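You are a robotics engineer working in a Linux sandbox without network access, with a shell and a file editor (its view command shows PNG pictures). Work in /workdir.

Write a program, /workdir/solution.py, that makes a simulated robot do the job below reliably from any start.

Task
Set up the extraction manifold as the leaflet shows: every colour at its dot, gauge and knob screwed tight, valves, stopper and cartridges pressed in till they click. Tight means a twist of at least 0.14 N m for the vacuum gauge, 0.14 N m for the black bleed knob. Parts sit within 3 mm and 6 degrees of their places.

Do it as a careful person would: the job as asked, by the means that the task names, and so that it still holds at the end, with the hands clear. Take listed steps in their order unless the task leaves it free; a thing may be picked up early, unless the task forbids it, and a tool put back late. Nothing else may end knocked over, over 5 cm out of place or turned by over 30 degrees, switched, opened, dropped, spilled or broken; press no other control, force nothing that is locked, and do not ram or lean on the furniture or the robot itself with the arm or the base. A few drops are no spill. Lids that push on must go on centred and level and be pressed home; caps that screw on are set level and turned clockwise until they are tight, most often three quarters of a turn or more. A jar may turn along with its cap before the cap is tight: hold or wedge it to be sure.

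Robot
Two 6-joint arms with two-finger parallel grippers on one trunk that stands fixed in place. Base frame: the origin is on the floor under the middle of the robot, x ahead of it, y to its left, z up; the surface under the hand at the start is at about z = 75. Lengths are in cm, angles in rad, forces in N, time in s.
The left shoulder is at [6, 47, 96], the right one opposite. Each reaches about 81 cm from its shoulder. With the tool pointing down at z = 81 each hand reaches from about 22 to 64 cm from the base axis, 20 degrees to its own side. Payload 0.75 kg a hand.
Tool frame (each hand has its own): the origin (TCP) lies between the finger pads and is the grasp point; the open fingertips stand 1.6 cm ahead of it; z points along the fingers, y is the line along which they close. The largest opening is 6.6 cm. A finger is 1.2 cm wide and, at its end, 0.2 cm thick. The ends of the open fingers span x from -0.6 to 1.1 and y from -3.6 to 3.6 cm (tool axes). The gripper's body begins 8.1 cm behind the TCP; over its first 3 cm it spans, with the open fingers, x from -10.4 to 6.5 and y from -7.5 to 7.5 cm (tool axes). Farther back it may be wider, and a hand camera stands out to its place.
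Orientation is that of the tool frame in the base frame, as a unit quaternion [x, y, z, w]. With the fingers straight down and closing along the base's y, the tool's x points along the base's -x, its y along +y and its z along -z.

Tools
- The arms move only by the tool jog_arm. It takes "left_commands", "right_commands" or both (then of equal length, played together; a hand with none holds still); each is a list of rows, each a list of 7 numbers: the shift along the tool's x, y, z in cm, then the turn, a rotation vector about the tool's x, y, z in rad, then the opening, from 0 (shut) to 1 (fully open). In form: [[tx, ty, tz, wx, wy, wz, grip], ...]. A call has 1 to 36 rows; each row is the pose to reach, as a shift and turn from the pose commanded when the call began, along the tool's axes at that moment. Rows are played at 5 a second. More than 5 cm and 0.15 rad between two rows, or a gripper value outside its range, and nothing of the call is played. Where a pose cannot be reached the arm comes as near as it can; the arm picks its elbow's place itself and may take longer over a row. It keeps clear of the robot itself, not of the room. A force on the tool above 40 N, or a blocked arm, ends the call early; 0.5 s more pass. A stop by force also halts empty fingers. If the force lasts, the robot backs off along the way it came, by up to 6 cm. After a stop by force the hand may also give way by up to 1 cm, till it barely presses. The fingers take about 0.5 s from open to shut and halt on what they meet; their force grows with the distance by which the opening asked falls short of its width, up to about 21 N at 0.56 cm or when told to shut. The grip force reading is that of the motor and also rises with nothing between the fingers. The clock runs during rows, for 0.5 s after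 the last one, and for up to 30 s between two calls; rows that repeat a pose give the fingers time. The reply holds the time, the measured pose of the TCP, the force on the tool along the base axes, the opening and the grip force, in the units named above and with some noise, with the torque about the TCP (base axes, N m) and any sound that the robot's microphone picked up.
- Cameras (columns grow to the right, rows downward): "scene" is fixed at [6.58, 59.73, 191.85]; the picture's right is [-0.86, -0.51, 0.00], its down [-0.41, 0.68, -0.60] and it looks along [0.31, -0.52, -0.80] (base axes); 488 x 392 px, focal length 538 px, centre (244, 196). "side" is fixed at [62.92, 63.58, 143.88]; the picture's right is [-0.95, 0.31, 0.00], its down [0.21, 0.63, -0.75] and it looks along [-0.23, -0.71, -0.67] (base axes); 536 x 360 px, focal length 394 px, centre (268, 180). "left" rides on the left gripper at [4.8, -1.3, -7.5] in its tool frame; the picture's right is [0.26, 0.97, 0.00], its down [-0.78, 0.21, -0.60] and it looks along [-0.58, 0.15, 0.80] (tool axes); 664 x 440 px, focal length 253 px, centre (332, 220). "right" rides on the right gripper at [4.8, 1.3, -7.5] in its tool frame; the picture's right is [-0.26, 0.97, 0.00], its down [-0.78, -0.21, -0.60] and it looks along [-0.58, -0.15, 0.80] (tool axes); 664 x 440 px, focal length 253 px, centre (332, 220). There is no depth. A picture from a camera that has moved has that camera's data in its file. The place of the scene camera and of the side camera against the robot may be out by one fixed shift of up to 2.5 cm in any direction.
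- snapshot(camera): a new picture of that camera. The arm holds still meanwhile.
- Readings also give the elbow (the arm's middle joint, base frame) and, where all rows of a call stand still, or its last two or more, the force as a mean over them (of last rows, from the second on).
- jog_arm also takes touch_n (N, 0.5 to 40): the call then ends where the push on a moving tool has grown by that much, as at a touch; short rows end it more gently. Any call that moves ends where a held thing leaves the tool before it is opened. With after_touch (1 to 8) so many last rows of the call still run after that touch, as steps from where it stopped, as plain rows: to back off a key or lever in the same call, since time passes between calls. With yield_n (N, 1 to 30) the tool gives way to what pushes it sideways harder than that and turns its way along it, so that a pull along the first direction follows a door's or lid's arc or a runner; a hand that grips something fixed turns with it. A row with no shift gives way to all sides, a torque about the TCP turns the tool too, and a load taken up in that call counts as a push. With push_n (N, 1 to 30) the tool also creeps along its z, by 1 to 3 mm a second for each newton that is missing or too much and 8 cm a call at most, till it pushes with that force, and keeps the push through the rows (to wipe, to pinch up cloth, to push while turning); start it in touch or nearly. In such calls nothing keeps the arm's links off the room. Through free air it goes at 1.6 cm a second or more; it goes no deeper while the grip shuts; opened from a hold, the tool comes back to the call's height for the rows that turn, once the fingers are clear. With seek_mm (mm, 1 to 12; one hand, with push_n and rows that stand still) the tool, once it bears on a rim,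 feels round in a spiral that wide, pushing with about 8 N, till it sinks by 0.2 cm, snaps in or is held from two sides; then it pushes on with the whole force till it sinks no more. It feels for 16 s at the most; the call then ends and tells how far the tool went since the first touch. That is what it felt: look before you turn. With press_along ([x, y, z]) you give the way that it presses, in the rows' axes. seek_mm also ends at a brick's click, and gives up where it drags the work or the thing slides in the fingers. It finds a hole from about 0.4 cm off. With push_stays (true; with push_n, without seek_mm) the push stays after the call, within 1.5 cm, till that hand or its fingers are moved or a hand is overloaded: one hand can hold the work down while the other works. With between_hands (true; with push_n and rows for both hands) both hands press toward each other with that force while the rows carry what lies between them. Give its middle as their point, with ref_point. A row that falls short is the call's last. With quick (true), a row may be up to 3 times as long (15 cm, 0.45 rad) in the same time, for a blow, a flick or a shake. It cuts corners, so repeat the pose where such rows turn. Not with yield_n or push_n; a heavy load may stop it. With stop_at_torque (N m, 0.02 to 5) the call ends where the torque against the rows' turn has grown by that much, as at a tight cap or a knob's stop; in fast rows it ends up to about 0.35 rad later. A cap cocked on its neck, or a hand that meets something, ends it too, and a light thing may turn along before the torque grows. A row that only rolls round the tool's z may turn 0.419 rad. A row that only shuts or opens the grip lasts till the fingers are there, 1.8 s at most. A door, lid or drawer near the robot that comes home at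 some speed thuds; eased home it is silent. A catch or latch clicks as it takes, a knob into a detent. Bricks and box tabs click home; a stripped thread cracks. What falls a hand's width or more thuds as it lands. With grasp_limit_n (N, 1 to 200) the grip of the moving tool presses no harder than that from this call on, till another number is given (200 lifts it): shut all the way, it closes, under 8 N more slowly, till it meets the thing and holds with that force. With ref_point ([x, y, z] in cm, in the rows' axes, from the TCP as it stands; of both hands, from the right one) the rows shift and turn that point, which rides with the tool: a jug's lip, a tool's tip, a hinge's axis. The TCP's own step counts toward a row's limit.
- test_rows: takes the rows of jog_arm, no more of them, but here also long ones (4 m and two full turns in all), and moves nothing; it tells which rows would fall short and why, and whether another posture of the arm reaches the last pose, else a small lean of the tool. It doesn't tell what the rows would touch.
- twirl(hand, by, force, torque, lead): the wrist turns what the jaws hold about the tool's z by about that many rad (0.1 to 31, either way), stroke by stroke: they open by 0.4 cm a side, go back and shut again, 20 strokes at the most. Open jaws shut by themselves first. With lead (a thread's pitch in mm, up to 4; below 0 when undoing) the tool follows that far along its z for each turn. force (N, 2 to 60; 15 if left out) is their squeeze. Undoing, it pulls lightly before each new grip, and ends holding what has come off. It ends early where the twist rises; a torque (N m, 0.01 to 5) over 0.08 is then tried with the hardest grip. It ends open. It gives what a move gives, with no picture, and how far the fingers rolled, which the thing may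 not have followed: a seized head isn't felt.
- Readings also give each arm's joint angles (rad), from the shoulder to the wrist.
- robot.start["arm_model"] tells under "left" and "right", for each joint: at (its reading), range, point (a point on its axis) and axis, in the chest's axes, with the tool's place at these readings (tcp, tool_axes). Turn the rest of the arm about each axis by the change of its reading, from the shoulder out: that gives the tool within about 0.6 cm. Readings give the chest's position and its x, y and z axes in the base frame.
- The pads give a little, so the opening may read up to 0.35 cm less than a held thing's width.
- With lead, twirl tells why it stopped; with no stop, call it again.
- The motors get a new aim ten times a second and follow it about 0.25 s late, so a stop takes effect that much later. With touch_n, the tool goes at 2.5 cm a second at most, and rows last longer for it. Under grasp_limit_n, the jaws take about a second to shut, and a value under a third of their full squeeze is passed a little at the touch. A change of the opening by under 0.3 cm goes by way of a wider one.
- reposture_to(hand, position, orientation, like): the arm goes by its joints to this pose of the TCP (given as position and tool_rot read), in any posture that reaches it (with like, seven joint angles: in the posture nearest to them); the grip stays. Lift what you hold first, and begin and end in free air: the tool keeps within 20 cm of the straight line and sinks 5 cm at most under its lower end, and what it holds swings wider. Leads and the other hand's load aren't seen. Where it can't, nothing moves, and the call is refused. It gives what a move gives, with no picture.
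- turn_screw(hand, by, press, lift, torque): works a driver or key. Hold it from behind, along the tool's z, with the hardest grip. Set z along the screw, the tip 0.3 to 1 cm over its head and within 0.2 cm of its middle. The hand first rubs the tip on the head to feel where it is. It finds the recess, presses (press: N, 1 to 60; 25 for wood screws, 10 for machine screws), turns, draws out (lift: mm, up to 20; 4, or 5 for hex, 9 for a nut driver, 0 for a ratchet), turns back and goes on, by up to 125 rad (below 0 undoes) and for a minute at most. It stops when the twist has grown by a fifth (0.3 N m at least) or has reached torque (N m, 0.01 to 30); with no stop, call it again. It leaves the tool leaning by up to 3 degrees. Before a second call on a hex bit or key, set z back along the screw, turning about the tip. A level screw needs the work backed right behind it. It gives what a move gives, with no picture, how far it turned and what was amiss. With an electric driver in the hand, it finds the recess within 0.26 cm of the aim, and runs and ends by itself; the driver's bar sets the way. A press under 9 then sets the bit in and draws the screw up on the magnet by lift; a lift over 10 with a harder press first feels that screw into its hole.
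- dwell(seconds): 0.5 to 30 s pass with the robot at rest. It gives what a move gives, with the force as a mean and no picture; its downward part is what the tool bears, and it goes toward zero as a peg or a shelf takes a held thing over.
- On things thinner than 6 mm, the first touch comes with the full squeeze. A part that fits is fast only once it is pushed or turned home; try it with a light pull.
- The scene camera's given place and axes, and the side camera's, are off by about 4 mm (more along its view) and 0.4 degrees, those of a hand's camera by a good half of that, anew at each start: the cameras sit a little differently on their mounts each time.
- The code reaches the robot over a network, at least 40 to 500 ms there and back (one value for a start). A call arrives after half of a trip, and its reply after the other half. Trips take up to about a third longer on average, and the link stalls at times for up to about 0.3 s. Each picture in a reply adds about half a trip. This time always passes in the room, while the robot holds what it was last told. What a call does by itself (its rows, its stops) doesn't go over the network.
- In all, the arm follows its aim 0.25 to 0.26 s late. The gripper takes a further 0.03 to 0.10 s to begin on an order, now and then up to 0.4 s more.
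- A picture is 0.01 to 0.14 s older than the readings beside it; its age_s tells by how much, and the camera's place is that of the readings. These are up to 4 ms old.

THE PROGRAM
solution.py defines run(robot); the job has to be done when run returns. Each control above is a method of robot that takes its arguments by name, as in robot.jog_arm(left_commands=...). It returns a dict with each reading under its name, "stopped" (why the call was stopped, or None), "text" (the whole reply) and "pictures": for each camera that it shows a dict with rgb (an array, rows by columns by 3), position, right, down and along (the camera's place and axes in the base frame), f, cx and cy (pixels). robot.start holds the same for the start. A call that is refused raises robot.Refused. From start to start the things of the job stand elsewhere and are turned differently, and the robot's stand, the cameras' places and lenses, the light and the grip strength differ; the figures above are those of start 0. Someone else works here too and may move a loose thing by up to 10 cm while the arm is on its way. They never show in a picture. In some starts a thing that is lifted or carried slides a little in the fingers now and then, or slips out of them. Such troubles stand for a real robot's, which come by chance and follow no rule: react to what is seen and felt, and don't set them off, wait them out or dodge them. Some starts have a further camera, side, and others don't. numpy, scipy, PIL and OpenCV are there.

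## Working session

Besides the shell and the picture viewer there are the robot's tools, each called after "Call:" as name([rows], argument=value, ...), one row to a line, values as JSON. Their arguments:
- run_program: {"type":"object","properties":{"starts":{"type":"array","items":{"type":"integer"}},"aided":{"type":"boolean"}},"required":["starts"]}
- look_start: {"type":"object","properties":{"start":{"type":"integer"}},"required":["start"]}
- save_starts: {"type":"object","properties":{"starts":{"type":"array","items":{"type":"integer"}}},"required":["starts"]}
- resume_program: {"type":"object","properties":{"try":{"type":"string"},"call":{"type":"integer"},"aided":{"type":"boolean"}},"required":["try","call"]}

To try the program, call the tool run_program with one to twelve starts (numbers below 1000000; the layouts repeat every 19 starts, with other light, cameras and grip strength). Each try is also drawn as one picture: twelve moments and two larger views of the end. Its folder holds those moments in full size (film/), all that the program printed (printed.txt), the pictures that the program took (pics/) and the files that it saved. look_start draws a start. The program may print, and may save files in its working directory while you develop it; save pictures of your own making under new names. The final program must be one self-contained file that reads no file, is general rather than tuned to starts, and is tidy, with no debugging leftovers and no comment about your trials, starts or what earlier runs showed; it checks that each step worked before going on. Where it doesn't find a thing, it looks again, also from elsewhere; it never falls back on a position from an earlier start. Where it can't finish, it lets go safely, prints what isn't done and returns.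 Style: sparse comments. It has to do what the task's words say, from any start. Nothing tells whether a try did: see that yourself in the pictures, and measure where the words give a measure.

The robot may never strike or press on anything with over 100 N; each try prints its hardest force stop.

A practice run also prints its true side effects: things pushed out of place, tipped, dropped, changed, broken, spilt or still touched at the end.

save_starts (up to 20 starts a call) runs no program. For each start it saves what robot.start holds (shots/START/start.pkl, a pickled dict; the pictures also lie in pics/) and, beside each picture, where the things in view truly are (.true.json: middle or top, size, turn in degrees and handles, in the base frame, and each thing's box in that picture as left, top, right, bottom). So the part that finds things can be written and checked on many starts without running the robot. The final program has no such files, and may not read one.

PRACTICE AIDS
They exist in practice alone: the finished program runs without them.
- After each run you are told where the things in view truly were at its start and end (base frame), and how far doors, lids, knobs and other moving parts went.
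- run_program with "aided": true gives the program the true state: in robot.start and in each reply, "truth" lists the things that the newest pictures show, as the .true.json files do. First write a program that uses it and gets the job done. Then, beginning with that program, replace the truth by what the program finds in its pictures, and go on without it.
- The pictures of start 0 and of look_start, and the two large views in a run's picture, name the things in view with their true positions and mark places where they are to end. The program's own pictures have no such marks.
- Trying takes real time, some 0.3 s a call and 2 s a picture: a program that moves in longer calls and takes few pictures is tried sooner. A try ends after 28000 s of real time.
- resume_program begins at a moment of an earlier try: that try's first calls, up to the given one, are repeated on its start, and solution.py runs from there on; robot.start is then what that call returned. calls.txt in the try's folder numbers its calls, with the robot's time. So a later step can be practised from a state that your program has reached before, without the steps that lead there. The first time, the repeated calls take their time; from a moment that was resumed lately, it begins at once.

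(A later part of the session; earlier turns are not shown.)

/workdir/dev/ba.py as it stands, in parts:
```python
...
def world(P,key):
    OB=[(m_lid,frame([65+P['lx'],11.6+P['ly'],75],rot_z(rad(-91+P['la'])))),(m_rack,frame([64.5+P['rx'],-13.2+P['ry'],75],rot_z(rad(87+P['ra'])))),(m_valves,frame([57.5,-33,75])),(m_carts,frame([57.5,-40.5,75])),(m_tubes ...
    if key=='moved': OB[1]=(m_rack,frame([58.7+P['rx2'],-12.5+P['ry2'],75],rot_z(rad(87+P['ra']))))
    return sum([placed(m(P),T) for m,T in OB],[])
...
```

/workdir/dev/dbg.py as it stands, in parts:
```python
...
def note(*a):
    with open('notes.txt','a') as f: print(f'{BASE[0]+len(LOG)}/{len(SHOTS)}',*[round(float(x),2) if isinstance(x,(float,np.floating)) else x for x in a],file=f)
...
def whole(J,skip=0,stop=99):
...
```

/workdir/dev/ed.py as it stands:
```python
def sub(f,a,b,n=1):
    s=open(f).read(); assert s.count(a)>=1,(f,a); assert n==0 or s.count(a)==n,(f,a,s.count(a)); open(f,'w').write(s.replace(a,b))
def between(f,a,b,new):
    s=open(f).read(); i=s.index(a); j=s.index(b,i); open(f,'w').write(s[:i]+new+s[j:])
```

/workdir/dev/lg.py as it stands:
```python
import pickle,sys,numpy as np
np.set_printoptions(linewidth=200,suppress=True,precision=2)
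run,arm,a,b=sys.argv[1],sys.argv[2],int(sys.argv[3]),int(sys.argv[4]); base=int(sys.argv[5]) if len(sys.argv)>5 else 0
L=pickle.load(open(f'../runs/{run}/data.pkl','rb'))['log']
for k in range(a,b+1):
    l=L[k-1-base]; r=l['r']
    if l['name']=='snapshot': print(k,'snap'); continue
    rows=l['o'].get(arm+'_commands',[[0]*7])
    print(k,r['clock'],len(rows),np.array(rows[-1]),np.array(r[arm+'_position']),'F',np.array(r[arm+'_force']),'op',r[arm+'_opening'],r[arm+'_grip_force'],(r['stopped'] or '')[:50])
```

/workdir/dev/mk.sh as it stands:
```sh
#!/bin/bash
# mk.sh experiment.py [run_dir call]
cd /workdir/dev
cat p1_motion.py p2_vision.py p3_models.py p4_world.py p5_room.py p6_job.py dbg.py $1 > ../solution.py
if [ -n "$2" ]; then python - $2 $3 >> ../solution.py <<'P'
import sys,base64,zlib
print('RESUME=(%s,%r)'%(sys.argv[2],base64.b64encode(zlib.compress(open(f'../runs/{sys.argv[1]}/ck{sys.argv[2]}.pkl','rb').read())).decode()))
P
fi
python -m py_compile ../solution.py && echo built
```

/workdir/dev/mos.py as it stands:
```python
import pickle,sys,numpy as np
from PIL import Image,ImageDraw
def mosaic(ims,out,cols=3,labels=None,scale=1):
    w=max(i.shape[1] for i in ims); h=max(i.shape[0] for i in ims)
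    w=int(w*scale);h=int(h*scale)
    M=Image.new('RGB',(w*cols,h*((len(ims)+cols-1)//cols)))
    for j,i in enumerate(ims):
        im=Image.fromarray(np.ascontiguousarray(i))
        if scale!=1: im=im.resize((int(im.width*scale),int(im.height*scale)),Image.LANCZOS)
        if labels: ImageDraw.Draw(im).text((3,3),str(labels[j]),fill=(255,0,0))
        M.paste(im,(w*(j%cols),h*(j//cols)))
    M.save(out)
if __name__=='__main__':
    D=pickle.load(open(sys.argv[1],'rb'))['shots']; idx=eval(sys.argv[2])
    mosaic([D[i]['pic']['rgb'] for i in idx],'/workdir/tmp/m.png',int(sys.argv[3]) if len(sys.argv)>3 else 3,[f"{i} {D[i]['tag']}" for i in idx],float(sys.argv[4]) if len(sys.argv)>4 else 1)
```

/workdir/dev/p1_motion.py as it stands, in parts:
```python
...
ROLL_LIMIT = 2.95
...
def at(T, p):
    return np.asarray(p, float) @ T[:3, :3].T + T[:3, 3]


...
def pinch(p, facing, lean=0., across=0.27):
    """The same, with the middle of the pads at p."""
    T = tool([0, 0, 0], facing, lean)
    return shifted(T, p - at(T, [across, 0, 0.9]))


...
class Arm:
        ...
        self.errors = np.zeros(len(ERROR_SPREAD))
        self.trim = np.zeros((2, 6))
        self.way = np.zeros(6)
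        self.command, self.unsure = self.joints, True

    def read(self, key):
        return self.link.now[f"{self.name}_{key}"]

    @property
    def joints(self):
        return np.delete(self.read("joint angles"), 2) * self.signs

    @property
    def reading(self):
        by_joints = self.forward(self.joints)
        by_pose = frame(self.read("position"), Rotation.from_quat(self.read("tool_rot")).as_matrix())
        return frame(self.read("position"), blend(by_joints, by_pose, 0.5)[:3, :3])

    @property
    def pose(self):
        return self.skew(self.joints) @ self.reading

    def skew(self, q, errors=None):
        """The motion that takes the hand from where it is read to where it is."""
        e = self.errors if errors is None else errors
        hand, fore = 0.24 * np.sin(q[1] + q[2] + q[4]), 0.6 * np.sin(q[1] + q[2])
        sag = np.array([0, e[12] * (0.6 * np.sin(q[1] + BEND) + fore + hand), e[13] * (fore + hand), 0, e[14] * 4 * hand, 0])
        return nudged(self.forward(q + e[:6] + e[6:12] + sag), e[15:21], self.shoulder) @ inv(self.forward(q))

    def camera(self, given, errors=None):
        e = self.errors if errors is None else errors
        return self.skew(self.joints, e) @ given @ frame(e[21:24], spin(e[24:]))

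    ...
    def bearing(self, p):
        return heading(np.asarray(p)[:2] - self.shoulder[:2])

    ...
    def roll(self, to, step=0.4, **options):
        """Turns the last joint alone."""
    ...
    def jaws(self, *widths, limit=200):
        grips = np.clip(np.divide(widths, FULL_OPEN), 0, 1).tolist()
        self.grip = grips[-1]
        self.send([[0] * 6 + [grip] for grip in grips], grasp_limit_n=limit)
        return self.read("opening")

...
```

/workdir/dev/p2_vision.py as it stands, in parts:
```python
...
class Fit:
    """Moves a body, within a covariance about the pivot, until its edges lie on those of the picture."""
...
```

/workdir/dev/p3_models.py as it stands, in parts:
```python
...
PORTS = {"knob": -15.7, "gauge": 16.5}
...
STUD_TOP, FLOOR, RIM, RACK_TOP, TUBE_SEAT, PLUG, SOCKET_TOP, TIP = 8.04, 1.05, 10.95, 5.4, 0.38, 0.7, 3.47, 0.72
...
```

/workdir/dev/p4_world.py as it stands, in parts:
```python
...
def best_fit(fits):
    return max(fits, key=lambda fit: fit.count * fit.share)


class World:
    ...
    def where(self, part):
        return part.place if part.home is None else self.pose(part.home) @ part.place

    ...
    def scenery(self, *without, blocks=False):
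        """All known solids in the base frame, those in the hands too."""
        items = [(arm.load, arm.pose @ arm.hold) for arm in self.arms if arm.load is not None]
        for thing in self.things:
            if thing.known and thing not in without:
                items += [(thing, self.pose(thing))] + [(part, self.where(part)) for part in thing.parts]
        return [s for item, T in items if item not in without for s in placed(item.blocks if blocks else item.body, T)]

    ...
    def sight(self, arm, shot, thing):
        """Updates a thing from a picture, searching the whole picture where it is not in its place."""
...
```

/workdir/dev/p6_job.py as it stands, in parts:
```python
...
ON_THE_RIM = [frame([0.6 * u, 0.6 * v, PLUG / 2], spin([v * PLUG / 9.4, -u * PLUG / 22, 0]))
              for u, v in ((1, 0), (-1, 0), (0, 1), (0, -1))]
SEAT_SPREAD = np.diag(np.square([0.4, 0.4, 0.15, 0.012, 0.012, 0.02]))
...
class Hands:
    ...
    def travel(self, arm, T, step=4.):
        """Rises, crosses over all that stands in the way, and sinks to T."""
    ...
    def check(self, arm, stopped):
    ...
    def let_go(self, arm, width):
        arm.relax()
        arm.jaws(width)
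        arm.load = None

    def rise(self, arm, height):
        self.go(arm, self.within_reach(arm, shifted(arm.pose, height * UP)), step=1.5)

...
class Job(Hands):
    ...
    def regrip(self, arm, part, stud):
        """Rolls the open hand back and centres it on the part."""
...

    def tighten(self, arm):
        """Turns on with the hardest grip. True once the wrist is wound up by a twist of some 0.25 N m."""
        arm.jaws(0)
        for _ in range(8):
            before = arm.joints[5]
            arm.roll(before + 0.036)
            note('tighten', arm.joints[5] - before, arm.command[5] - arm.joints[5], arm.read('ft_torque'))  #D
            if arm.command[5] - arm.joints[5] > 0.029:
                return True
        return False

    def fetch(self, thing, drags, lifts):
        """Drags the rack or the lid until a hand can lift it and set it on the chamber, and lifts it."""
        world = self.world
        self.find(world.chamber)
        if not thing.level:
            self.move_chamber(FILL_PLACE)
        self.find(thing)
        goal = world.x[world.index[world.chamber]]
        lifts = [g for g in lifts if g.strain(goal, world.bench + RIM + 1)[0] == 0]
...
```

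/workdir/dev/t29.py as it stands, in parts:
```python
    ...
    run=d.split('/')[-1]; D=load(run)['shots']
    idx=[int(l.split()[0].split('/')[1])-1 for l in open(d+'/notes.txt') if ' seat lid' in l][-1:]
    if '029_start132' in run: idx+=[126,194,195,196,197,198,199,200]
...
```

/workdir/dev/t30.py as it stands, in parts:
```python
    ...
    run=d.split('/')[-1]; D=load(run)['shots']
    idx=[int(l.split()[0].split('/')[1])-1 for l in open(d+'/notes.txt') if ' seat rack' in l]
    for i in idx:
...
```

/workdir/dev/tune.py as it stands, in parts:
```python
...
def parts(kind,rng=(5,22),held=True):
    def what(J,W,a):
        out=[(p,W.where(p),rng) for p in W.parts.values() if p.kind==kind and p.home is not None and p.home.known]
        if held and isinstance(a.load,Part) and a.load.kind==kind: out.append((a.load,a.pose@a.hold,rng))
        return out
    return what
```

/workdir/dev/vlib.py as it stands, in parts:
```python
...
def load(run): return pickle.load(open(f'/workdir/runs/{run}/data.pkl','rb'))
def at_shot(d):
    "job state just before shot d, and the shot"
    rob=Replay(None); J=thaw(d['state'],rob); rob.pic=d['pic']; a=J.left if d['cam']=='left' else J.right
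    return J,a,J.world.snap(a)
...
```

```bash
cd /workdir/dev; cat > t31.py <<'E'
from vlib import *
import sys,glob
corners=np.array([[x,y,0] for x in (-9,9) for y in (-4,4)])
for d in sorted(glob.glob('/workdir/runs/03[245]*')):
    run=d.split('/')[-1]; D=load(run)['shots']
    idx=[int(l.split()[0].split('/')[1])-1 for l in open(d+'/notes.txt') if ' seat lid' in l]
    for i in idx:
        J,a,shot=at_shot(D[i]); W=J.world; ok=W.sight(a,shot,W.chamber); lid=W.lid; lid.tilt=np.eye(4)
        T=W.pose(lid)
        F=[Fit(shot,a.camera(shot.T),lid.solids,T@h,SEAT_SPREAD,at(T,[0,0,2]),W.scenery(lid)) for h in [np.eye(4)]+ON_THE_RIM]
        print(run[:3],run[-3:],i,int(ok),' '.join(f'{f.share:.2f}/{f.count:3.0f}/{(at(f.T,corners)[:,2]-W.bench-lid.level).max():.2f}' for f in F),F.index(best_fit(F)), round(max(f.count*f.share for f in F[1:])/(F[0].count*F[0].share),2))
E
python t31.py
```

```text
032 132 0 0 0.65/140/0.39 0.61/132/0.38 0.68/144/0.53 0.41/ 86/0.66 0.39/ 88/0.68 2 1.08
032 132 1 0 0.61/134/0.35 0.58/128/0.36 0.63/141/0.54 0.45/100/0.49 0.49/107/0.68 2 1.09
032 132 2 0 0.71/218/0.40 0.69/214/0.39 0.70/217/0.57 0.68/207/0.55 0.37/113/0.58 0 0.99
032 132 7 0 0.69/145/0.20 0.65/138/0.29 0.61/128/0.21 0.41/ 89/0.62 0.39/ 88/0.57 0 0.89
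034 132 0 0 0.65/141/0.40 0.64/138/0.39 0.69/148/0.52 0.43/ 93/0.67 0.40/ 92/0.68 2 1.11
034 132 1 0 0.60/135/0.34 0.56/124/0.34 0.66/146/0.57 0.43/ 97/0.52 0.35/ 75/0.68 2 1.2
034 132 2 0 0.70/212/0.41 0.68/207/0.40 0.69/211/0.55 0.68/209/0.56 0.67/206/0.41 0 0.98
034 132 7 0 0.71/149/0.17 0.68/143/0.27 0.62/132/0.15 0.38/ 84/0.61 0.39/ 88/0.54 0 0.92
035 137 120 0 0.94/ 93/0.10 0.94/ 92/0.24 0.92/ 92/0.56 0.76/ 75/0.65 0.84/ 81/0.48 0 0.98
035 137 188 0 0.86/186/0.03 0.86/185/0.04 0.87/188/0.08 0.51/119/0.43 0.63/138/0.20 2 1.03
035 138 124 0 0.70/ 68/0.13 0.69/ 66/0.42 0.71/ 69/0.65 0.61/ 60/0.66 0.60/ 59/0.57 2 1.02
035 138 125 1 0.65/ 64/0.13 0.63/ 62/0.55 0.74/ 75/0.65 0.49/ 47/0.76 0.53/ 53/0.59 2 1.33
035 138 126 0 0.72/ 66/0.11 0.70/ 65/0.40 0.69/ 64/0.65 0.64/ 60/0.64 0.64/ 64/0.59 0 0.95
035 138 128 0 0.73/ 69/0.13 0.71/ 67/0.42 0.71/ 67/0.63 0.65/ 62/0.64 0.60/ 57/0.56 0 0.93
035 138 198 0 0.81/192/0.14 0.76/179/0.26 0.79/186/0.20 0.74/174/0.26 0.46/114/0.46 0 0.95
035 139 119 0 0.86/ 72/0.14 0.81/ 69/0.63 0.73/ 62/0.44 0.70/ 60/0.66 0.75/ 63/0.54 0 0.9
035 139 187 0 0.78/165/0.11 0.73/155/0.18 0.76/161/0.20 0.66/141/0.28 0.45/ 98/0.46 0 0.96
035 140 106 0 0.93/ 90/0.12 0.92/ 91/0.59 0.86/ 84/0.30 0.81/ 79/0.67 0.77/ 73/0.53 0 0.99
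035 140 176 0 0.77/153/0.15 0.76/153/0.19 0.80/159/0.27 0.75/148/0.31 0.42/ 90/0.55 2 1.08
035 141 110 0 0.97/ 93/0.09 0.94/ 91/0.20 0.94/ 91/0.51 0.70/ 74/0.66 0.84/ 81/0.46 0 0.96
035 141 180 0 0.94/211/0.03 0.92/213/0.07 0.91/205/0.08 0.81/186/0.12 0.88/205/0.09 0 0.99
035 142 119 0 0.90/ 87/0.14 0.85/ 83/0.62 0.79/ 76/0.34 0.77/ 75/0.65 0.73/ 70/0.56 0 0.89
035 142 188 0 0.88/175/0.17 0.87/174/0.24 0.84/168/0.18 0.53/112/0.52 0.81/164/0.26 0 0.98
035 143 117 0 0.90/ 88/0.12 0.84/ 83/0.35 0.83/ 80/0.62 0.80/ 78/0.66 0.67/ 65/0.55 0 0.88
035 143 185 0 0.92/198/0.08 0.92/199/0.13 0.88/190/0.14 0.80/177/0.19 0.54/120/0.39 1 1.01
035 144 111 0 0.94/ 86/0.14 0.94/ 86/0.58 0.85/ 79/0.31 0.81/ 77/0.66 0.82/ 74/0.48 0 0.99
035 144 179 0 0.89/203/0.08 0.90/204/0.13 0.88/201/0.10 0.55/121/0.45 0.49/122/0.41 1 1.01
035 145 114 0 0.92/ 73/0.15 0.88/ 72/0.56 0.87/ 69/0.38 0.80/ 67/0.69 0.83/ 66/0.51 0 0.95
035 145 182 0 0.88/209/0.12 0.91/212/0.13 0.86/204/0.18 0.54/122/0.54 0.55/132/0.36 1 1.04
035 146 108 0 0.88/ 77/0.11 0.82/ 72/0.65 0.78/ 68/0.36 0.72/ 63/0.65 0.72/ 63/0.56 0 0.88
035 146 176 0 0.81/170/0.12 0.80/166/0.20 0.80/169/0.21 0.73/154/0.27 0.47/100/0.44 0 0.98
035 147 112 0 0.93/ 91/0.11 0.85/ 82/0.34 0.85/ 83/0.61 0.77/ 76/0.66 0.68/ 66/0.54 0 0.84
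035 147 180 0 0.82/197/0.08 0.81/196/0.09 0.82/200/0.14 0.80/191/0.13 0.55/130/0.39 2 1.02
035 148 109 0 0.84/ 71/0.16 0.82/ 70/0.63 0.75/ 64/0.45 0.71/ 62/0.66 0.80/ 67/0.55 0 0.96
035 148 179 0 0.78/176/0.09 0.75/168/0.17 0.74/166/0.11 0.46/ 95/0.42 0.62/141/0.20 0 0.91
```

```bash
cd /workdir/dev; cat > t32.py <<'E'
import pickle,glob,numpy as np,re
np.set_printoptions(linewidth=220,suppress=True,precision=3)
for d in sorted(glob.glob('/workdir/runs/035*')):
    L=pickle.load(open(d+'/data.pkl','rb'))['log']
    N=open(d+'/notes.txt').read().split('\n'); s=''
    for l in N:
        if ' tighten ' in l:
            k=int(l.split('/')[0]); r=L[k-1]['r']; p=L[k-2]['r']
            s+=f" {abs(r['left_joint angles'][6]-p['left_joint angles'][6]):.3f}/{r['left_ft_torque'][2]:.2f}"
        if ' screwed ' in l: print(d[-3:],l.split()[-1],s); s=''
E
python t32.py; python lg.py 035_start142 left 245 251
```

```text
137 -0.7  0.001/0.08
137 -0.97  0.005/0.17
138 -0.77  0.001/0.28
138 -0.94  0.008/0.15 0.000/0.31
139 -0.72  0.002/0.15
139 -0.85  0.007/0.17
140 -0.74  0.002/0.09
140 -0.92  0.003/0.22
141 -0.8  0.002/0.10
141 -0.9  0.002/0.20
142 -0.72  0.005/0.17
142 -0.96  0.018/0.16 0.016/0.14 0.014/0.15 0.015/0.19 0.014/0.17 0.012/0.20 0.013/0.15 0.014/0.20 0.014/0.14 0.011/0.14 0.012/0.19 0.012/0.18 0.010/0.19 0.013/0.16 0.012/0.21 0.007/0.24 0.002/0.14
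143 -0.64  0.007/0.19
143 -1.01  0.009/0.21 0.004/0.20
144 -0.69  0.005/0.19
144 -0.93  0.002/0.22
145 -0.66  0.003/0.09
145 -0.95  0.002/0.23
146 -0.66  0.000/-0.05
146 -0.91  0.007/0.15
147 -0.74  0.004/0.11
147 -0.98  0.000/0.23
148 -0.69  0.003/-0.04
148 -0.89  0.007/0.12 0.007/0.12
245 409.6 3 [-0.41  0.03  1.44 -0.01 -0.02 -0.03  0.86] [25.16 -4.44 86.44] F [-0.5  3.8  3.5] op 5.72 0.1 
246 411.4 1 [0. 0. 0. 0. 0. 0. 0.] [25.08 -4.44 86.25] F [ 1.4 -7.1  9. ] op 4.16 7.3 
247 412.4 11 [ 0.    0.    0.    0.   -0.    2.74  0.  ] [25.06 -4.41 86.26] F [-1.   4.5 -1. ] op 4.08 9.0 stopped in row 2 (left hand): the torque grew by t
248 413.3 1 [0. 0. 0. 0. 0. 0. 0.] [25.07 -4.42 86.26] F [ 1.7 -4.4  3.2] op 4.02 32.2 
249 414.1 1 [ 0.    0.    0.   -0.   -0.    0.03  0.  ] [25.07 -4.42 86.26] F [-2.2  6.8 -0.2] op 4.02 32.9 
250 414.9 1 [ 0.14 -0.1  -0.59  0.01  0.01 -0.04  0.  ] [25.07 -4.42 86.26] F [-0.5  1.2 -2.7] op 4.02 32.9 
251 416.0 1 [0.  0.  0.  0.  0.  0.  0.8] [25.07 -4.43 86.28] F [-1.   4.1 -1.8] op 5.32 0.0 
```

```bash
cd /workdir/dev; cat > t33.py <<'E'
import pickle,glob,numpy as np,re,sys
np.set_printoptions(linewidth=220,suppress=True,precision=3)
for d in ['035_start146','035_start148','035_start138']:
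    d='/workdir/runs/'+d
    L=pickle.load(open(d+'/data.pkl','rb'))['log']
    N=open(d+'/notes.txt').read().split('\n')
    ks=[int(l.split('/')[0]) for l in N if ' tighten ' in l]
    last=-9
    for k in ks:
        if k-last>3:
            print(d[-3:],[l for l in N if l.startswith(f'{k}/')])
            for j in range(k-3,k+4):
                r=L[j-1]['r']
                if not r: continue
                print('  ',j,np.array(L[j-1]['o']['left_commands'][-1]),'q',r['left_joint angles'][-3:],'T',r['left_ft_torque'],'F',r['left_force'],r['left_opening'],r['left_grip_force'])
        last=k
print(L[k-1]['r']['text'])
E
python t33.py
```

```text
146 ['139/35 tighten 0.0 0.04 [-0.19, -0.15, -0.05]']
   136 [ 0.     0.     0.    -0.    -0.     2.724  0.   ] q [-0.026, 0.846, -0.117] T [0.01, -0.01, 0.11] F [1.0, 2.0, 0.2] 2.67 12.6
   137 [0.    0.    0.    0.    0.    2.476 0.   ] q [-0.028, 0.845, -1.712] T [-0.22, -0.12, -0.23] F [-1.0, 0.7, -0.2] 2.73 11.1
   138 [0. 0. 0. 0. 0. 0. 0.] q [-0.03, 0.845, -1.696] T [-0.12, 0.18, -0.22] F [1.8, 1.6, 1.2] 2.67 19.8
   139 [ 0.    0.    0.   -0.    0.    0.02  0.  ] q [-0.031, 0.845, -1.696] T [-0.19, -0.15, -0.05] F [-3.2, 2.7, 0.2] 2.67 20.2
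   140 [ 0.037  0.156 -0.193 -0.007  0.001 -0.034  0.   ] q [-0.031, 0.846, -1.691] T [-0.21, -0.08, -0.29] F [-4.2, 3.2, 0.0] 2.67 19.7
   141 [0.    0.    0.    0.    0.    0.    0.591] q [-0.031, 0.848, -1.667] T [-0.25, -0.2, -0.01] F [-3.3, 4.2, -2.7] 3.88 0.0
   142 [-0.041  0.226 -5.888 -0.022  0.002  0.003  0.591] q [-0.024, 1.038, -1.669] T [-0.25, -0.12, 0.02] F [0.6, 1.2, -7.5] 3.88 0.1
146 ['202/46 tighten 0.01 0.03 [-0.21, -0.27, 0.15]']
   199 [0. 0. 0. 0. 0. 0. 0.] q [-0.021, 1.384, 2.601] T [0.36, -0.03, 0.01] F [1.4, -6.9, 6.3] 4.15 8.0
   200 [ 0.     0.     0.     0.    -0.     2.724  0.   ] q [-0.019, 1.381, 1.965] T [0.34, 0.16, -0.17] F [2.8, -6.9, 2.3] 4.15 7.8
   201 [0. 0. 0. 0. 0. 0. 0.] q [-0.019, 1.379, 1.972] T [0.52, 0.25, -0.14] F [5.8, -16.3, 5.6] 4.09 20.3
   202 [0.    0.    0.    0.    0.    0.029 0.   ] q [-0.017, 1.377, 1.965] T [-0.21, -0.27, 0.15] F [-1.3, 3.6, -1.8] 4.09 20.4
   203 [ 0.035 -0.121 -0.549  0.011  0.004 -0.027  0.   ] q [-0.017, 1.377, 1.965] T [0.03, 0.13, -0.09] F [0.5, -0.9, -3.0] 4.09 20.3
   204 [0.    0.    0.    0.    0.    0.    0.803] q [-0.019, 1.377, 1.974] T [0.0, 0.12, -0.03] F [0.7, -0.9, -1.9] 5.3 0.1
   205 [-0.093 -0.14  -7.128  0.036  0.014 -0.003  0.803] q [-0.019, 1.504, 1.977] T [-0.28, -0.04, -0.02] F [-0.1, 2.0, -6.9] 5.3 0.1
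148 ['153/37 tighten 0.0 0.03 [0.37, 0.14, -0.04]']
   150 [ 0.     0.     0.    -0.     0.     2.724  0.   ] q [0.009, 0.803, -0.119] T [0.04, -0.23, -0.01] F [1.2, -1.0, 0.5] 2.68 13.5
   151 [ 0.     0.     0.    -0.     0.     2.476  0.   ] q [0.009, 0.799, -1.468] T [-0.09, -0.15, -0.35] F [0.4, -0.2, -0.8] 2.72 13.8
   152 [0. 0. 0. 0. 0. 0. 0.] q [0.007, 0.801, -1.447] T [-0.41, -0.32, -0.28] F [-3.3, 3.4, 0.6] 2.64 22.1
   153 [ 0.     0.     0.     0.    -0.     0.015  0.   ] q [0.009, 0.801, -1.45] T [0.37, 0.14, -0.04] F [1.6, -2.6, 4.5] 2.64 21.9
   154 [-0.012  0.115 -0.168 -0.006 -0.001 -0.031  0.   ] q [0.009, 0.799, -1.447] T [-0.09, -0.29, -0.35] F [-2.4, -0.1, -0.2] 2.64 23.2
   155 [0.    0.    0.    0.    0.    0.    0.591] q [0.01, 0.799, -1.433] T [0.05, -0.03, -0.04] F [-0.1, -1.0, -1.4] 3.86 0.0
   156 [ 0.017  0.483 -5.937 -0.028 -0.005 -0.003  0.591] q [0.007, 0.993, -1.419] T [-0.25, -0.16, -0.01] F [-1.8, 0.9, -7.1] 3.86 0.1
148 ['217/48 tighten 0.01 0.03 [0.36, 0.25, 0.12]']
   214 [0. 0. 0. 0. 0. 0. 0.] q [0.009, 1.344, 2.606] T [0.14, 0.15, -0.07] F [2.6, -0.8, 4.8] 4.1 8.7
   215 [0.    0.    0.    0.    0.    2.727 0.   ] q [0.007, 1.351, 1.84] T [-0.31, -0.2, -0.16] F [-1.0, 3.2, -0.3] 4.08 7.8
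   216 [0. 0. 0. 0. 0. 0. 0.] q [0.007, 1.351, 1.852] T [0.18, 0.2, -0.12] F [2.5, -7.7, 3.2] 4.05 21.1
   217 [0.    0.    0.    0.    0.    0.024 0.   ] q [0.007, 1.351, 1.845] T [0.36, 0.25, 0.12] F [6.4, -17.8, 5.5] 4.05 22.3
   218 [ 0.     0.     0.    -0.    -0.     0.007  0.   ] q [0.007, 1.349, 1.838] T [0.29, 0.17, 0.12] F [2.0, -7.0, 3.6] 4.05 22.2
   219 [ 0.032 -0.114 -0.605  0.011  0.003 -0.027  0.   ] q [0.009, 1.349, 1.84] T [-0.02, -0.2, -0.13] F [0.4, -1.7, -1.5] 4.05 22.1
   220 [0.    0.    0.    0.    0.    0.    0.803] q [0.009, 1.346, 1.852] T [0.29, 0.16, -0.03] F [5.0, -11.3, 0.7] 5.34 0.1
138 ['180/43 tighten 0.0 0.04 [0.27, -0.05, 0.28]']
   177 [ 0.     0.     0.    -0.    -0.     2.743  0.   ] q [-0.134, 1.321, -0.103] T [0.19, 0.07, 0.09] F [2.2, -1.8, 6.1] 2.69 12.9
   178 [ 0.     0.     0.     0.    -0.     2.494  0.   ] q [-0.136, 1.321, -1.861] T [-0.21, -0.16, -0.27] F [-1.5, 5.4, -1.4] 2.69 12.9
   179 [0. 0. 0. 0. 0. 0. 0.] q [-0.136, 1.321, -1.854] T [-0.26, -0.18, -0.24] F [-2.7, 8.8, -3.9] 2.66 22.5
   180 [ 0.     0.     0.    -0.    -0.     0.029  0.   ] q [-0.136, 1.321, -1.855] T [0.27, -0.05, 0.28] F [0.8, -4.8, 0.9] 2.66 22.7
   181 [ 0.152  0.161 -0.657 -0.012  0.004 -0.034  0.   ] q [-0.138, 1.321, -1.852] T [0.26, 0.2, -0.18] F [3.2, -7.2, -0.7] 2.66 22.6
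   182 [0.    0.    0.    0.    0.    0.    0.591] q [-0.136, 1.321, -1.84] T [0.01, -0.05, -0.03] F [0.2, -2.0, -2.0] 3.94 0.1
   183 [ 0.936  0.222 -7.643 -0.042  0.017 -0.02   0.591] q [-0.138, 1.454, -1.84] T [-0.27, -0.03, -0.07] F [1.2, -1.7, -5.7] 3.94 0.1
138 ['241/54 tighten 0.01 0.03 [-0.19, -0.31, 0.15]']
   238 [0. 0. 0. 0. 0. 0. 0.] q [-0.134, 0.778, 2.601] T [0.31, 0.12, 0.01] F [1.0, -1.2, 1.2] 4.13 7.5
   239 [0.    0.    0.    0.    0.    2.724 0.   ] q [-0.133, 0.777, 1.758] T [0.2, 0.18, -0.07] F [3.1, -2.8, 2.4] 4.1 7.5
   240 [0. 0. 0. 0. 0. 0. 0.] q [-0.138, 0.777, 1.766] T [-0.17, 0.1, -0.12] F [1.2, 1.3, 0.9] 4.03 22.5
   241 [ 0.     0.     0.     0.    -0.     0.028  0.   ] q [-0.133, 0.777, 1.758] T [-0.19, -0.31, 0.15] F [-0.7, 0.6, 0.1] 4.03 21.6
   242 [ 0.     0.     0.    -0.     0.     0.008  0.   ] q [-0.133, 0.778, 1.758] T [-0.05, -0.01, 0.31] F [1.2, -0.2, 0.2] 4.03 22.0
   243 [-0.009 -0.148 -0.185  0.007  0.001 -0.034  0.   ] q [-0.133, 0.777, 1.758] T [-0.02, -0.09, -0.15] F [-1.6, 0.7, -2.0] 4.03 21.7
   244 [0.    0.    0.    0.    0.    0.    0.803] q [-0.133, 0.778, 1.765] T [-0.03, -0.08, -0.04] F [-0.3, 1.4, -1.5] 5.34 0.0
clock: 466.1
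left_position: [26.08, 28.06, 85.26]
left_tool_rot: [-0.408, 0.912, 0.003, 0.048]
left_force: [1.2, -0.2, 0.2]
left_ft_torque: [-0.05, -0.01, 0.31]
left_opening: 4.03
left_grip_force: 22.0
left_joint angles: [0.824, -0.014, 0.0, 2.356, -0.133, 0.778, 1.758]
left_elbow: [9.78, 42.9, 126.1]
right_position: [30.01, -41.55, 104.08]
right_tool_rot: [-0.091, 0.996, 0.009, 0.011]
right_force: [0.6, 0.0, -0.5]
right_ft_torque: [0.01, 0.02, -0.02]
right_opening: 2.98
right_grip_force: 0.2
right_joint angles: [0.211, -0.387, 0.0, 2.025, 0.016, 1.48, 0.028]
right_elbow: [0.29, -48.19, 125.99]
left joints allow a turn about the tool's z of: [4.712, -1.222]
chest position: [0.0, 0.01, 96.0]
chest axes: [[1.0, 0.0, -0.0001], [0.0, 1.0, 0.0], [0.0001, 0.0, 1.0]]
```

```bash
cd /workdir/dev; ls ../runs/035_start148/ck*.pkl | sort -V | head -5; cat > e10.py <<'E'


@guarded
def run(J):
    arm=J.left; world=J.world
    for name in ('gauge','knob'):
        part, stud = world.parts[name], np.array([PORTS[name], 0, STUD_TOP])
        p = at(world.where(part), [0, 0, part.grasp + 4])
        J.travel(arm, pinch(p, arm.bearing(p) + 2.6, 0, 0))
        # free friction
        for d in [0.01]*4+[-0.01]*6:
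            arm.roll(arm.command[5]+d); note('free',name,'%.4f %.4f %.3f'%(arm.command[5],arm.joints[5],-np.dot(arm.read('ft_torque'),arm.reading[:3,2])))
        J.regrip(arm,part,stud)
        arm.jaws(0)
        def step(d):
            arm.roll(arm.command[5]+d); T=-np.dot(arm.read('ft_torque'),arm.reading[:3,2])
            note(name,'%.4f %.4f wind %.4f T %.3f'%(arm.command[5],arm.joints[5],arm.command[5]-arm.joints[5],T),arm.read('grip_force')); return T
        for k in range(45):
            if step(0.008 if k<8 else 0.025)>0.6: break
        for k in range(30):
            step(-0.012 if k<14 else -0.04)
        J.let_go(arm,part.width+1.5); J.rise(arm,5)
E
grep checkpoint ../runs/035_start148/notes.txt | head -5
```

```text
../runs/035_start148/ck38.pkl
../runs/035_start148/ck42.pkl
../runs/035_start148/ck157.pkl
../runs/035_start148/ck222.pkl
../runs/035_start148/ck254.pkl
38/16 == checkpoint 38 finding the things t=85.7
42/18 == checkpoint 42 finding the knob t=96.1
157/38 == checkpoint 157 screwing the knob on t=291.3
222/49 == checkpoint 222 screwing the gauge on t=394.8
254/58 == checkpoint 254 rack held t=443.4
```

```bash
cd /workdir/dev; ./mk.sh e10.py 035_start148 222
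```

```text
built
```

Call:
resume_program(try="035_start148", call=222)

```text
start 148: the program ran to its end; ended at 550 s after 166 calls; force stops 0; side effects: none; picture: runs/036_start148/film.png
truly, at the start (base frame, cm): glass vacuum chamber middle [40.8, -8.2, 80.5], turned -86.0 degrees; white tube rack middle [56.8, -23.9, 79.3], turned -90.0 degrees; manifold lid middle [64.8, 5.6, 76.7], turned -90.0 degrees; red banded collection tube middle [60.8, 23.5, 79.8], turned -90.0 degrees; yellow banded collection tube middle [49.4, 23.5, 79.8], turned -90.0 degrees; green banded collection tube middle [64.6, 23.5, 79.8], turned -90.0 degrees; blue banded collection tube middle [53.2, 23.5, 79.8], turned -90.0 degrees; purple banded collection tube middle [57.0, 23.5, 79.8], turned -90.0 degrees; red flow valve middle [51.8, -38.0, 77.4], turned -90.0 degrees; red banded sorbent cartridge middle [65.1, -45.5, 78.8], turned -90.0 degrees; yellow flow valve middle [63.2, -38.0, 77.4], turned -90.0 degrees; yellow banded sorbent cartridge middle [57.5, -45.5, 78.8], turned -90.0 degrees; green flow valve middle [48.0, -38.0, 77.4], turned -90.0 degrees; green banded sorbent cartridge middle [53.7, -45.5, 78.8], turned -90.0 degrees; blue flow valve middle [67.0, -38.0, 77.4], turned -90.0 degrees; blue banded sorbent cartridge middle [61.3, -45.5, 78.8], turned -90.0 degrees
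truly, at the end (base frame, cm): glass vacuum chamber middle [25.7, 11.7, 80.5], turned -89.0 degrees; white tube rack middle [56.8, -23.9, 79.3], turned -90.0 degrees; manifold lid middle [64.8, 5.6, 76.7], turned -90.0 degrees; red banded collection tube middle [60.8, 23.5, 79.8], turned -90.0 degrees; yellow banded collection tube middle [49.4, 23.5, 79.8], turned -90.0 degrees; green banded collection tube middle [64.6, 23.5, 79.8], turned -90.0 degrees; blue banded collection tube middle [53.2, 23.5, 79.8], turned -90.0 degrees; purple banded collection tube middle [57.0, 23.5, 79.8], turned -90.0 degrees; red flow valve middle [51.8, -38.0, 77.4], turned -90.0 degrees; red banded sorbent cartridge middle [65.1, -45.5, 78.8], turned -90.0 degrees; yellow flow valve middle [63.2, -38.0, 77.4], turned -90.0 degrees; yellow banded sorbent cartridge middle [57.5, -45.5, 78.8], turned -90.0 degrees; green flow valve middle [48.0, -38.0, 77.4], turned -90.0 degrees; green banded sorbent cartridge middle [53.7, -45.5, 78.8], turned -90.0 degrees; blue flow valve middle [67.0, -38.0, 77.4], turned -90.0 degrees; blue banded sorbent cartridge middle [61.3, -45.5, 78.8], turned -90.0 degrees
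```

```bash
cd /workdir/dev; cut -d' ' -f2- ../runs/036_start148/notes.txt | cut -c1-110; cat ../runs/036_start148/printed.txt
```

```text
resync [-0.01 -0.02  0.04 -0.   -0.   -0.01]
free gauge -2.5944 -2.5940 0.035
free gauge -2.5844 -2.5900 0.008
free gauge -2.5744 -2.5760 -0.009
free gauge -2.5644 -2.5690 0.019
free gauge -2.5744 -2.5690 0.034
free gauge -2.5844 -2.5740 -0.016
free gauge -2.5944 -2.5900 -0.015
free gauge -2.6044 -2.5970 -0.031
free gauge -2.6144 -2.6110 -0.040
free gauge -2.6244 -2.6160 -0.070
look left ['cha+'] [25.93 11.74 -1.54]
locate gauge 0.85 42 [16.51  0.    7.11] [-0.01 -0.  ]
stroke -0.93 [-0.11  0.15  3.14  0.01  0.01  0.  ]
gauge -2.5920 -2.6010 wind 0.0090 T 0.093 22.7
gauge -2.5840 -2.5950 wind 0.0110 T 0.113 23.1
gauge -2.5760 -2.5880 wind 0.0120 T 0.194 23.0
gauge -2.5680 -2.5810 wind 0.0130 T 0.153 23.1
gauge -2.5600 -2.5710 wind 0.0110 T 0.126 23.4
gauge -2.5520 -2.5660 wind 0.0140 T 0.173 23.1
gauge -2.5440 -2.5550 wind 0.0110 T 0.173 22.6
gauge -2.5360 -2.5530 wind 0.0170 T 0.172 23.1
gauge -2.5110 -2.5220 wind 0.0110 T 0.165 23.3
gauge -2.4860 -2.5030 wind 0.0170 T 0.221 22.4
gauge -2.4610 -2.4750 wind 0.0140 T 0.180 23.0
gauge -2.4360 -2.4540 wind 0.0180 T 0.230 23.3
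gauge -2.4110 -2.4280 wind 0.0170 T 0.237 23.2
gauge -2.3860 -2.4020 wind 0.0160 T 0.217 23.6
gauge -2.3610 -2.3790 wind 0.0180 T 0.247 23.0
gauge -2.3360 -2.3540 wind 0.0180 T 0.240 23.3
gauge -2.3110 -2.3300 wind 0.0190 T 0.261 23.0
gauge -2.2860 -2.3070 wind 0.0210 T 0.271 22.7
gauge -2.2610 -2.2850 wind 0.0240 T 0.268 22.5
gauge -2.2360 -2.2580 wind 0.0220 T 0.270 22.8
gauge -2.2110 -2.2290 wind 0.0180 T 0.299 22.8
gauge -2.1860 -2.2200 wind 0.0340 T 0.481 23.0
gauge -2.1610 -2.2030 wind 0.0420 T 0.600 23.2
gauge -2.1730 -2.1990 wind 0.0260 T 0.502 23.0
gauge -2.1850 -2.2010 wind 0.0160 T 0.297 23.0
gauge -2.1970 -2.2010 wind 0.0040 T 0.104 23.3
gauge -2.2090 -2.2010 wind -0.0080 T 0.024 23.4
gauge -2.2210 -2.2040 wind -0.0170 T -0.245 23.0
gauge -2.2330 -2.2150 wind -0.0180 T -0.260 22.7
gauge -2.2450 -2.2180 wind -0.0270 T -0.302 22.8
gauge -2.2570 -2.2290 wind -0.0280 T -0.332 23.2
gauge -2.2690 -2.2430 wind -0.0260 T -0.323 22.7
gauge -2.2810 -2.2550 wind -0.0260 T -0.312 23.2
gauge -2.2930 -2.2650 wind -0.0280 T -0.343 23.0
gauge -2.3050 -2.2780 wind -0.0270 T -0.333 23.5
gauge -2.3170 -2.2920 wind -0.0250 T -0.314 23.0
gauge -2.3290 -2.3020 wind -0.0270 T -0.294 22.8
gauge -2.3690 -2.3440 wind -0.0250 T -0.336 23.3
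gauge -2.4090 -2.3890 wind -0.0200 T -0.244 22.3
gauge -2.4490 -2.4240 wind -0.0250 T -0.245 22.8
gauge -2.4890 -2.4710 wind -0.0180 T -0.254 22.6
gauge -2.5290 -2.5120 wind -0.0170 T -0.205 22.8
gauge -2.5690 -2.5480 wind -0.0210 T -0.173 22.8
gauge -2.6090 -2.5920 wind -0.0170 T -0.154 22.5
gauge -2.6490 -2.6340 wind -0.0150 T -0.133 22.9
gauge -2.6890 -2.6790 wind -0.0100 T -0.095 22.6
gauge -2.7290 -2.7190 wind -0.0100 T -0.105 23.3
gauge -2.7690 -2.7610 wind -0.0080 T -0.085 23.0
gauge -2.8090 -2.7960 wind -0.0130 T -0.078 22.7
gauge -2.8490 -2.8330 wind -0.0160 T -0.079 23.0
gauge -2.8890 -2.8760 wind -0.0130 T -0.067 22.7
gauge -2.9290 -2.9150 wind -0.0140 T -0.097 22.9
gauge -2.9690 -2.9550 wind -0.0140 T -0.077 22.8
free knob -2.5881 -2.5920 0.049
free knob -2.5781 -2.5850 0.109
free knob -2.5681 -2.5620 0.009
free knob -2.5581 -2.5600 0.056
free knob -2.5681 -2.5660 0.023
free knob -2.5781 -2.5670 -0.060
free knob -2.5881 -2.5760 -0.039
free knob -2.5981 -2.5990 -0.010
free knob -2.6081 -2.5990 -0.076
free knob -2.6181 -2.6020 -0.084
look left ['cha+'] [25.91 11.68 -1.55]
locate knob 0.91 36 [-15.7    0.01   7.34] [0. 0.]
stroke -0.7 [-0.18  0.21  3.69  0.    0.    0.  ]
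knob -2.5920 -2.6010 wind 0.0090 T 0.110 23.5
knob -2.5840 -2.6010 wind 0.0170 T 0.170 23.0
knob -2.5760 -2.5970 wind 0.0210 T 0.269 23.3
knob -2.5680 -2.5970 wind 0.0290 T 0.211 23.1
knob -2.5600 -2.5850 wind 0.0250 T 0.330 23.0
knob -2.5520 -2.5730 wind 0.0210 T 0.385 22.9
knob -2.5440 -2.5710 wind 0.0270 T 0.249 22.8
knob -2.5360 -2.5590 wind 0.0230 T 0.277 23.0
knob -2.5110 -2.5450 wind 0.0340 T 0.414 22.7
knob -2.4860 -2.5170 wind 0.0310 T 0.257 23.2
knob -2.4610 -2.4910 wind 0.0300 T 0.333 23.2
knob -2.4360 -2.4570 wind 0.0210 T 0.297 23.4
knob -2.4110 -2.4330 wind 0.0220 T 0.247 23.0
knob -2.3860 -2.4090 wind 0.0230 T 0.193 23.0
knob -2.3610 -2.3790 wind 0.0180 T 0.277 23.0
knob -2.3360 -2.3560 wind 0.0200 T 0.303 23.0
knob -2.3110 -2.3340 wind 0.0230 T 0.267 22.7
knob -2.2860 -2.3140 wind 0.0280 T 0.344 22.9
knob -2.2610 -2.2860 wind 0.0250 T 0.326 22.6
knob -2.2360 -2.2620 wind 0.0260 T 0.364 22.9
knob -2.2110 -2.2390 wind 0.0280 T 0.394 23.2
knob -2.1860 -2.2170 wind 0.0310 T 0.336 22.9
knob -2.1610 -2.1830 wind 0.0220 T 0.339 22.8
knob -2.1360 -2.1750 wind 0.0390 T 0.476 22.8
knob -2.1110 -2.1360 wind 0.0250 T 0.371 22.9
knob -2.0860 -2.1070 wind 0.0210 T 0.332 22.4
knob -2.0610 -2.0930 wind 0.0320 T 0.371 22.6
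knob -2.0360 -2.0540 wind 0.0180 T 0.266 23.2
knob -2.0110 -2.0400 wind 0.0290 T 0.361 22.5
knob -1.9860 -2.0190 wind 0.0330 T 0.346 23.2
knob -1.9610 -1.9930 wind 0.0320 T 0.335 23.0
knob -1.9360 -1.9670 wind 0.0310 T 0.316 23.2
knob -1.9110 -1.9480 wind 0.0370 T 0.426 23.1
knob -1.8860 -1.9010 wind 0.0150 T 0.194 23.0
knob -1.8610 -1.8870 wind 0.0260 T 0.336 23.2
knob -1.8360 -1.8730 wind 0.0370 T 0.445 22.7
knob -1.8110 -1.8380 wind 0.0270 T 0.293 23.1
knob -1.7860 -1.8100 wind 0.0240 T 0.295 23.2
knob -1.7610 -1.7770 wind 0.0160 T 0.151 23.2
knob -1.7360 -1.7540 wind 0.0180 T 0.199 23.4
knob -1.7110 -1.7330 wind 0.0220 T 0.250 23.5
knob -1.6860 -1.7030 wind 0.0170 T 0.146 22.9
knob -1.6610 -1.6790 wind 0.0180 T 0.277 22.7
knob -1.6360 -1.6620 wind 0.0260 T 0.360 23.1
knob -1.6110 -1.6530 wind 0.0420 T 0.544 22.7
knob -1.6230 -1.6490 wind 0.0260 T 0.405 22.8
knob -1.6350 -1.6480 wind 0.0130 T 0.177 22.4
knob -1.6470 -1.6480 wind 0.0010 T 0.060 22.9
knob -1.6590 -1.6480 wind -0.0110 T -0.088 22.6
knob -1.6710 -1.6510 wind -0.0200 T -0.099 22.7
knob -1.6830 -1.6580 wind -0.0250 T -0.264 22.9
knob -1.6950 -1.6700 wind -0.0250 T -0.379 22.6
knob -1.7070 -1.6810 wind -0.0260 T -0.319 22.9
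knob -1.7190 -1.6910 wind -0.0280 T -0.357 22.6
knob -1.7310 -1.7000 wind -0.0310 T -0.286 22.9
knob -1.7430 -1.7120 wind -0.0310 T -0.255 22.9
knob -1.7550 -1.7260 wind -0.0290 T -0.317 23.1
knob -1.7670 -1.7350 wind -0.0320 T -0.263 23.0
knob -1.7790 -1.7540 wind -0.0250 T -0.254 22.4
knob -1.8190 -1.7960 wind -0.0230 T -0.243 22.6
knob -1.8590 -1.8380 wind -0.0210 T -0.254 23.1
knob -1.8990 -1.8850 wind -0.0140 T -0.218 22.9
knob -1.9390 -1.9080 wind -0.0310 T -0.349 23.0
knob -1.9790 -1.9630 wind -0.0160 T -0.198 23.0
knob -2.0190 -2.0050 wind -0.0140 T -0.158 22.9
knob -2.0590 -2.0330 wind -0.0260 T -0.237 23.0
knob -2.0990 -2.0840 wind -0.0150 T -0.083 22.9
knob -2.1390 -2.1310 wind -0.0080 T -0.075 22.7
knob -2.1790 -2.1590 wind -0.0200 T -0.199 23.0
knob -2.2190 -2.2010 wind -0.0180 T -0.159 22.9
knob -2.2590 -2.2430 wind -0.0160 T -0.108 23.5
knob -2.2990 -2.2950 wind -0.0040 T -0.031 22.9
knob -2.3390 -2.3270 wind -0.0120 T -0.097 23.8
knob -2.3790 -2.3720 wind -0.0070 T -0.033 23.1
knob -2.4190 -2.4000 wind -0.0190 T -0.095 23.1
```

```bash
cd /workdir/dev; python - <<'E'
from ed import *
f='p6_job.py'
between(f,'    def tighten(self, arm):','    def fetch(','''    def tighten(self, arm):
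        """Turns on with the hardest grip, to the thread's hard end or until the twist has long been well above tight."""
        arm.jaws(0)
        twists = []
        while arm.command[5] < ROLL_LIMIT:
            self.check(arm, arm.roll(arm.command[5] + 0.025))
            twists.append(arm.twist)
            if min(twists[-2:]) > 0.33 and twists[-1] > 0.42 or len(twists) >= 24 and np.mean(twists[-24:]) > 0.21:
                note('tighten', arm.read('grip_force'), np.array(twists))  #D
                return True
            if len(twists) > 8 and np.mean(twists[-6:]) < 0.1:
                break
        note('not tight', np.array(twists))  #D
        return False

''')
sub('p1_motion.py','''    def skew(self, q''','''    @property
    def twist(self):
        """The torque against a clockwise roll, with the wrist's own friction of about 0.05 N m."""
        return -np.dot(self.read("ft_torque"), self.reading[:3, 2])

    def skew(self, q''')
E
cat > e11.py <<'E'


_tighten=Job.tighten
def tighten(self,arm):
    ok=_tighten(self,arm)
    if ok:
        q=arm.joints[5]; out=[]
        for k in range(16):
            arm.roll(arm.command[5]-0.05); out.append((q-arm.joints[5],-arm.twist))
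        note('undo',np.array(out)[:,0]); note('undo',np.array(out)[:,1])
    return ok
Job.tighten=tighten
@guarded
def run(J):
    whole(J,stop=4)
E
./mk.sh e11.py
```

```text
built
```

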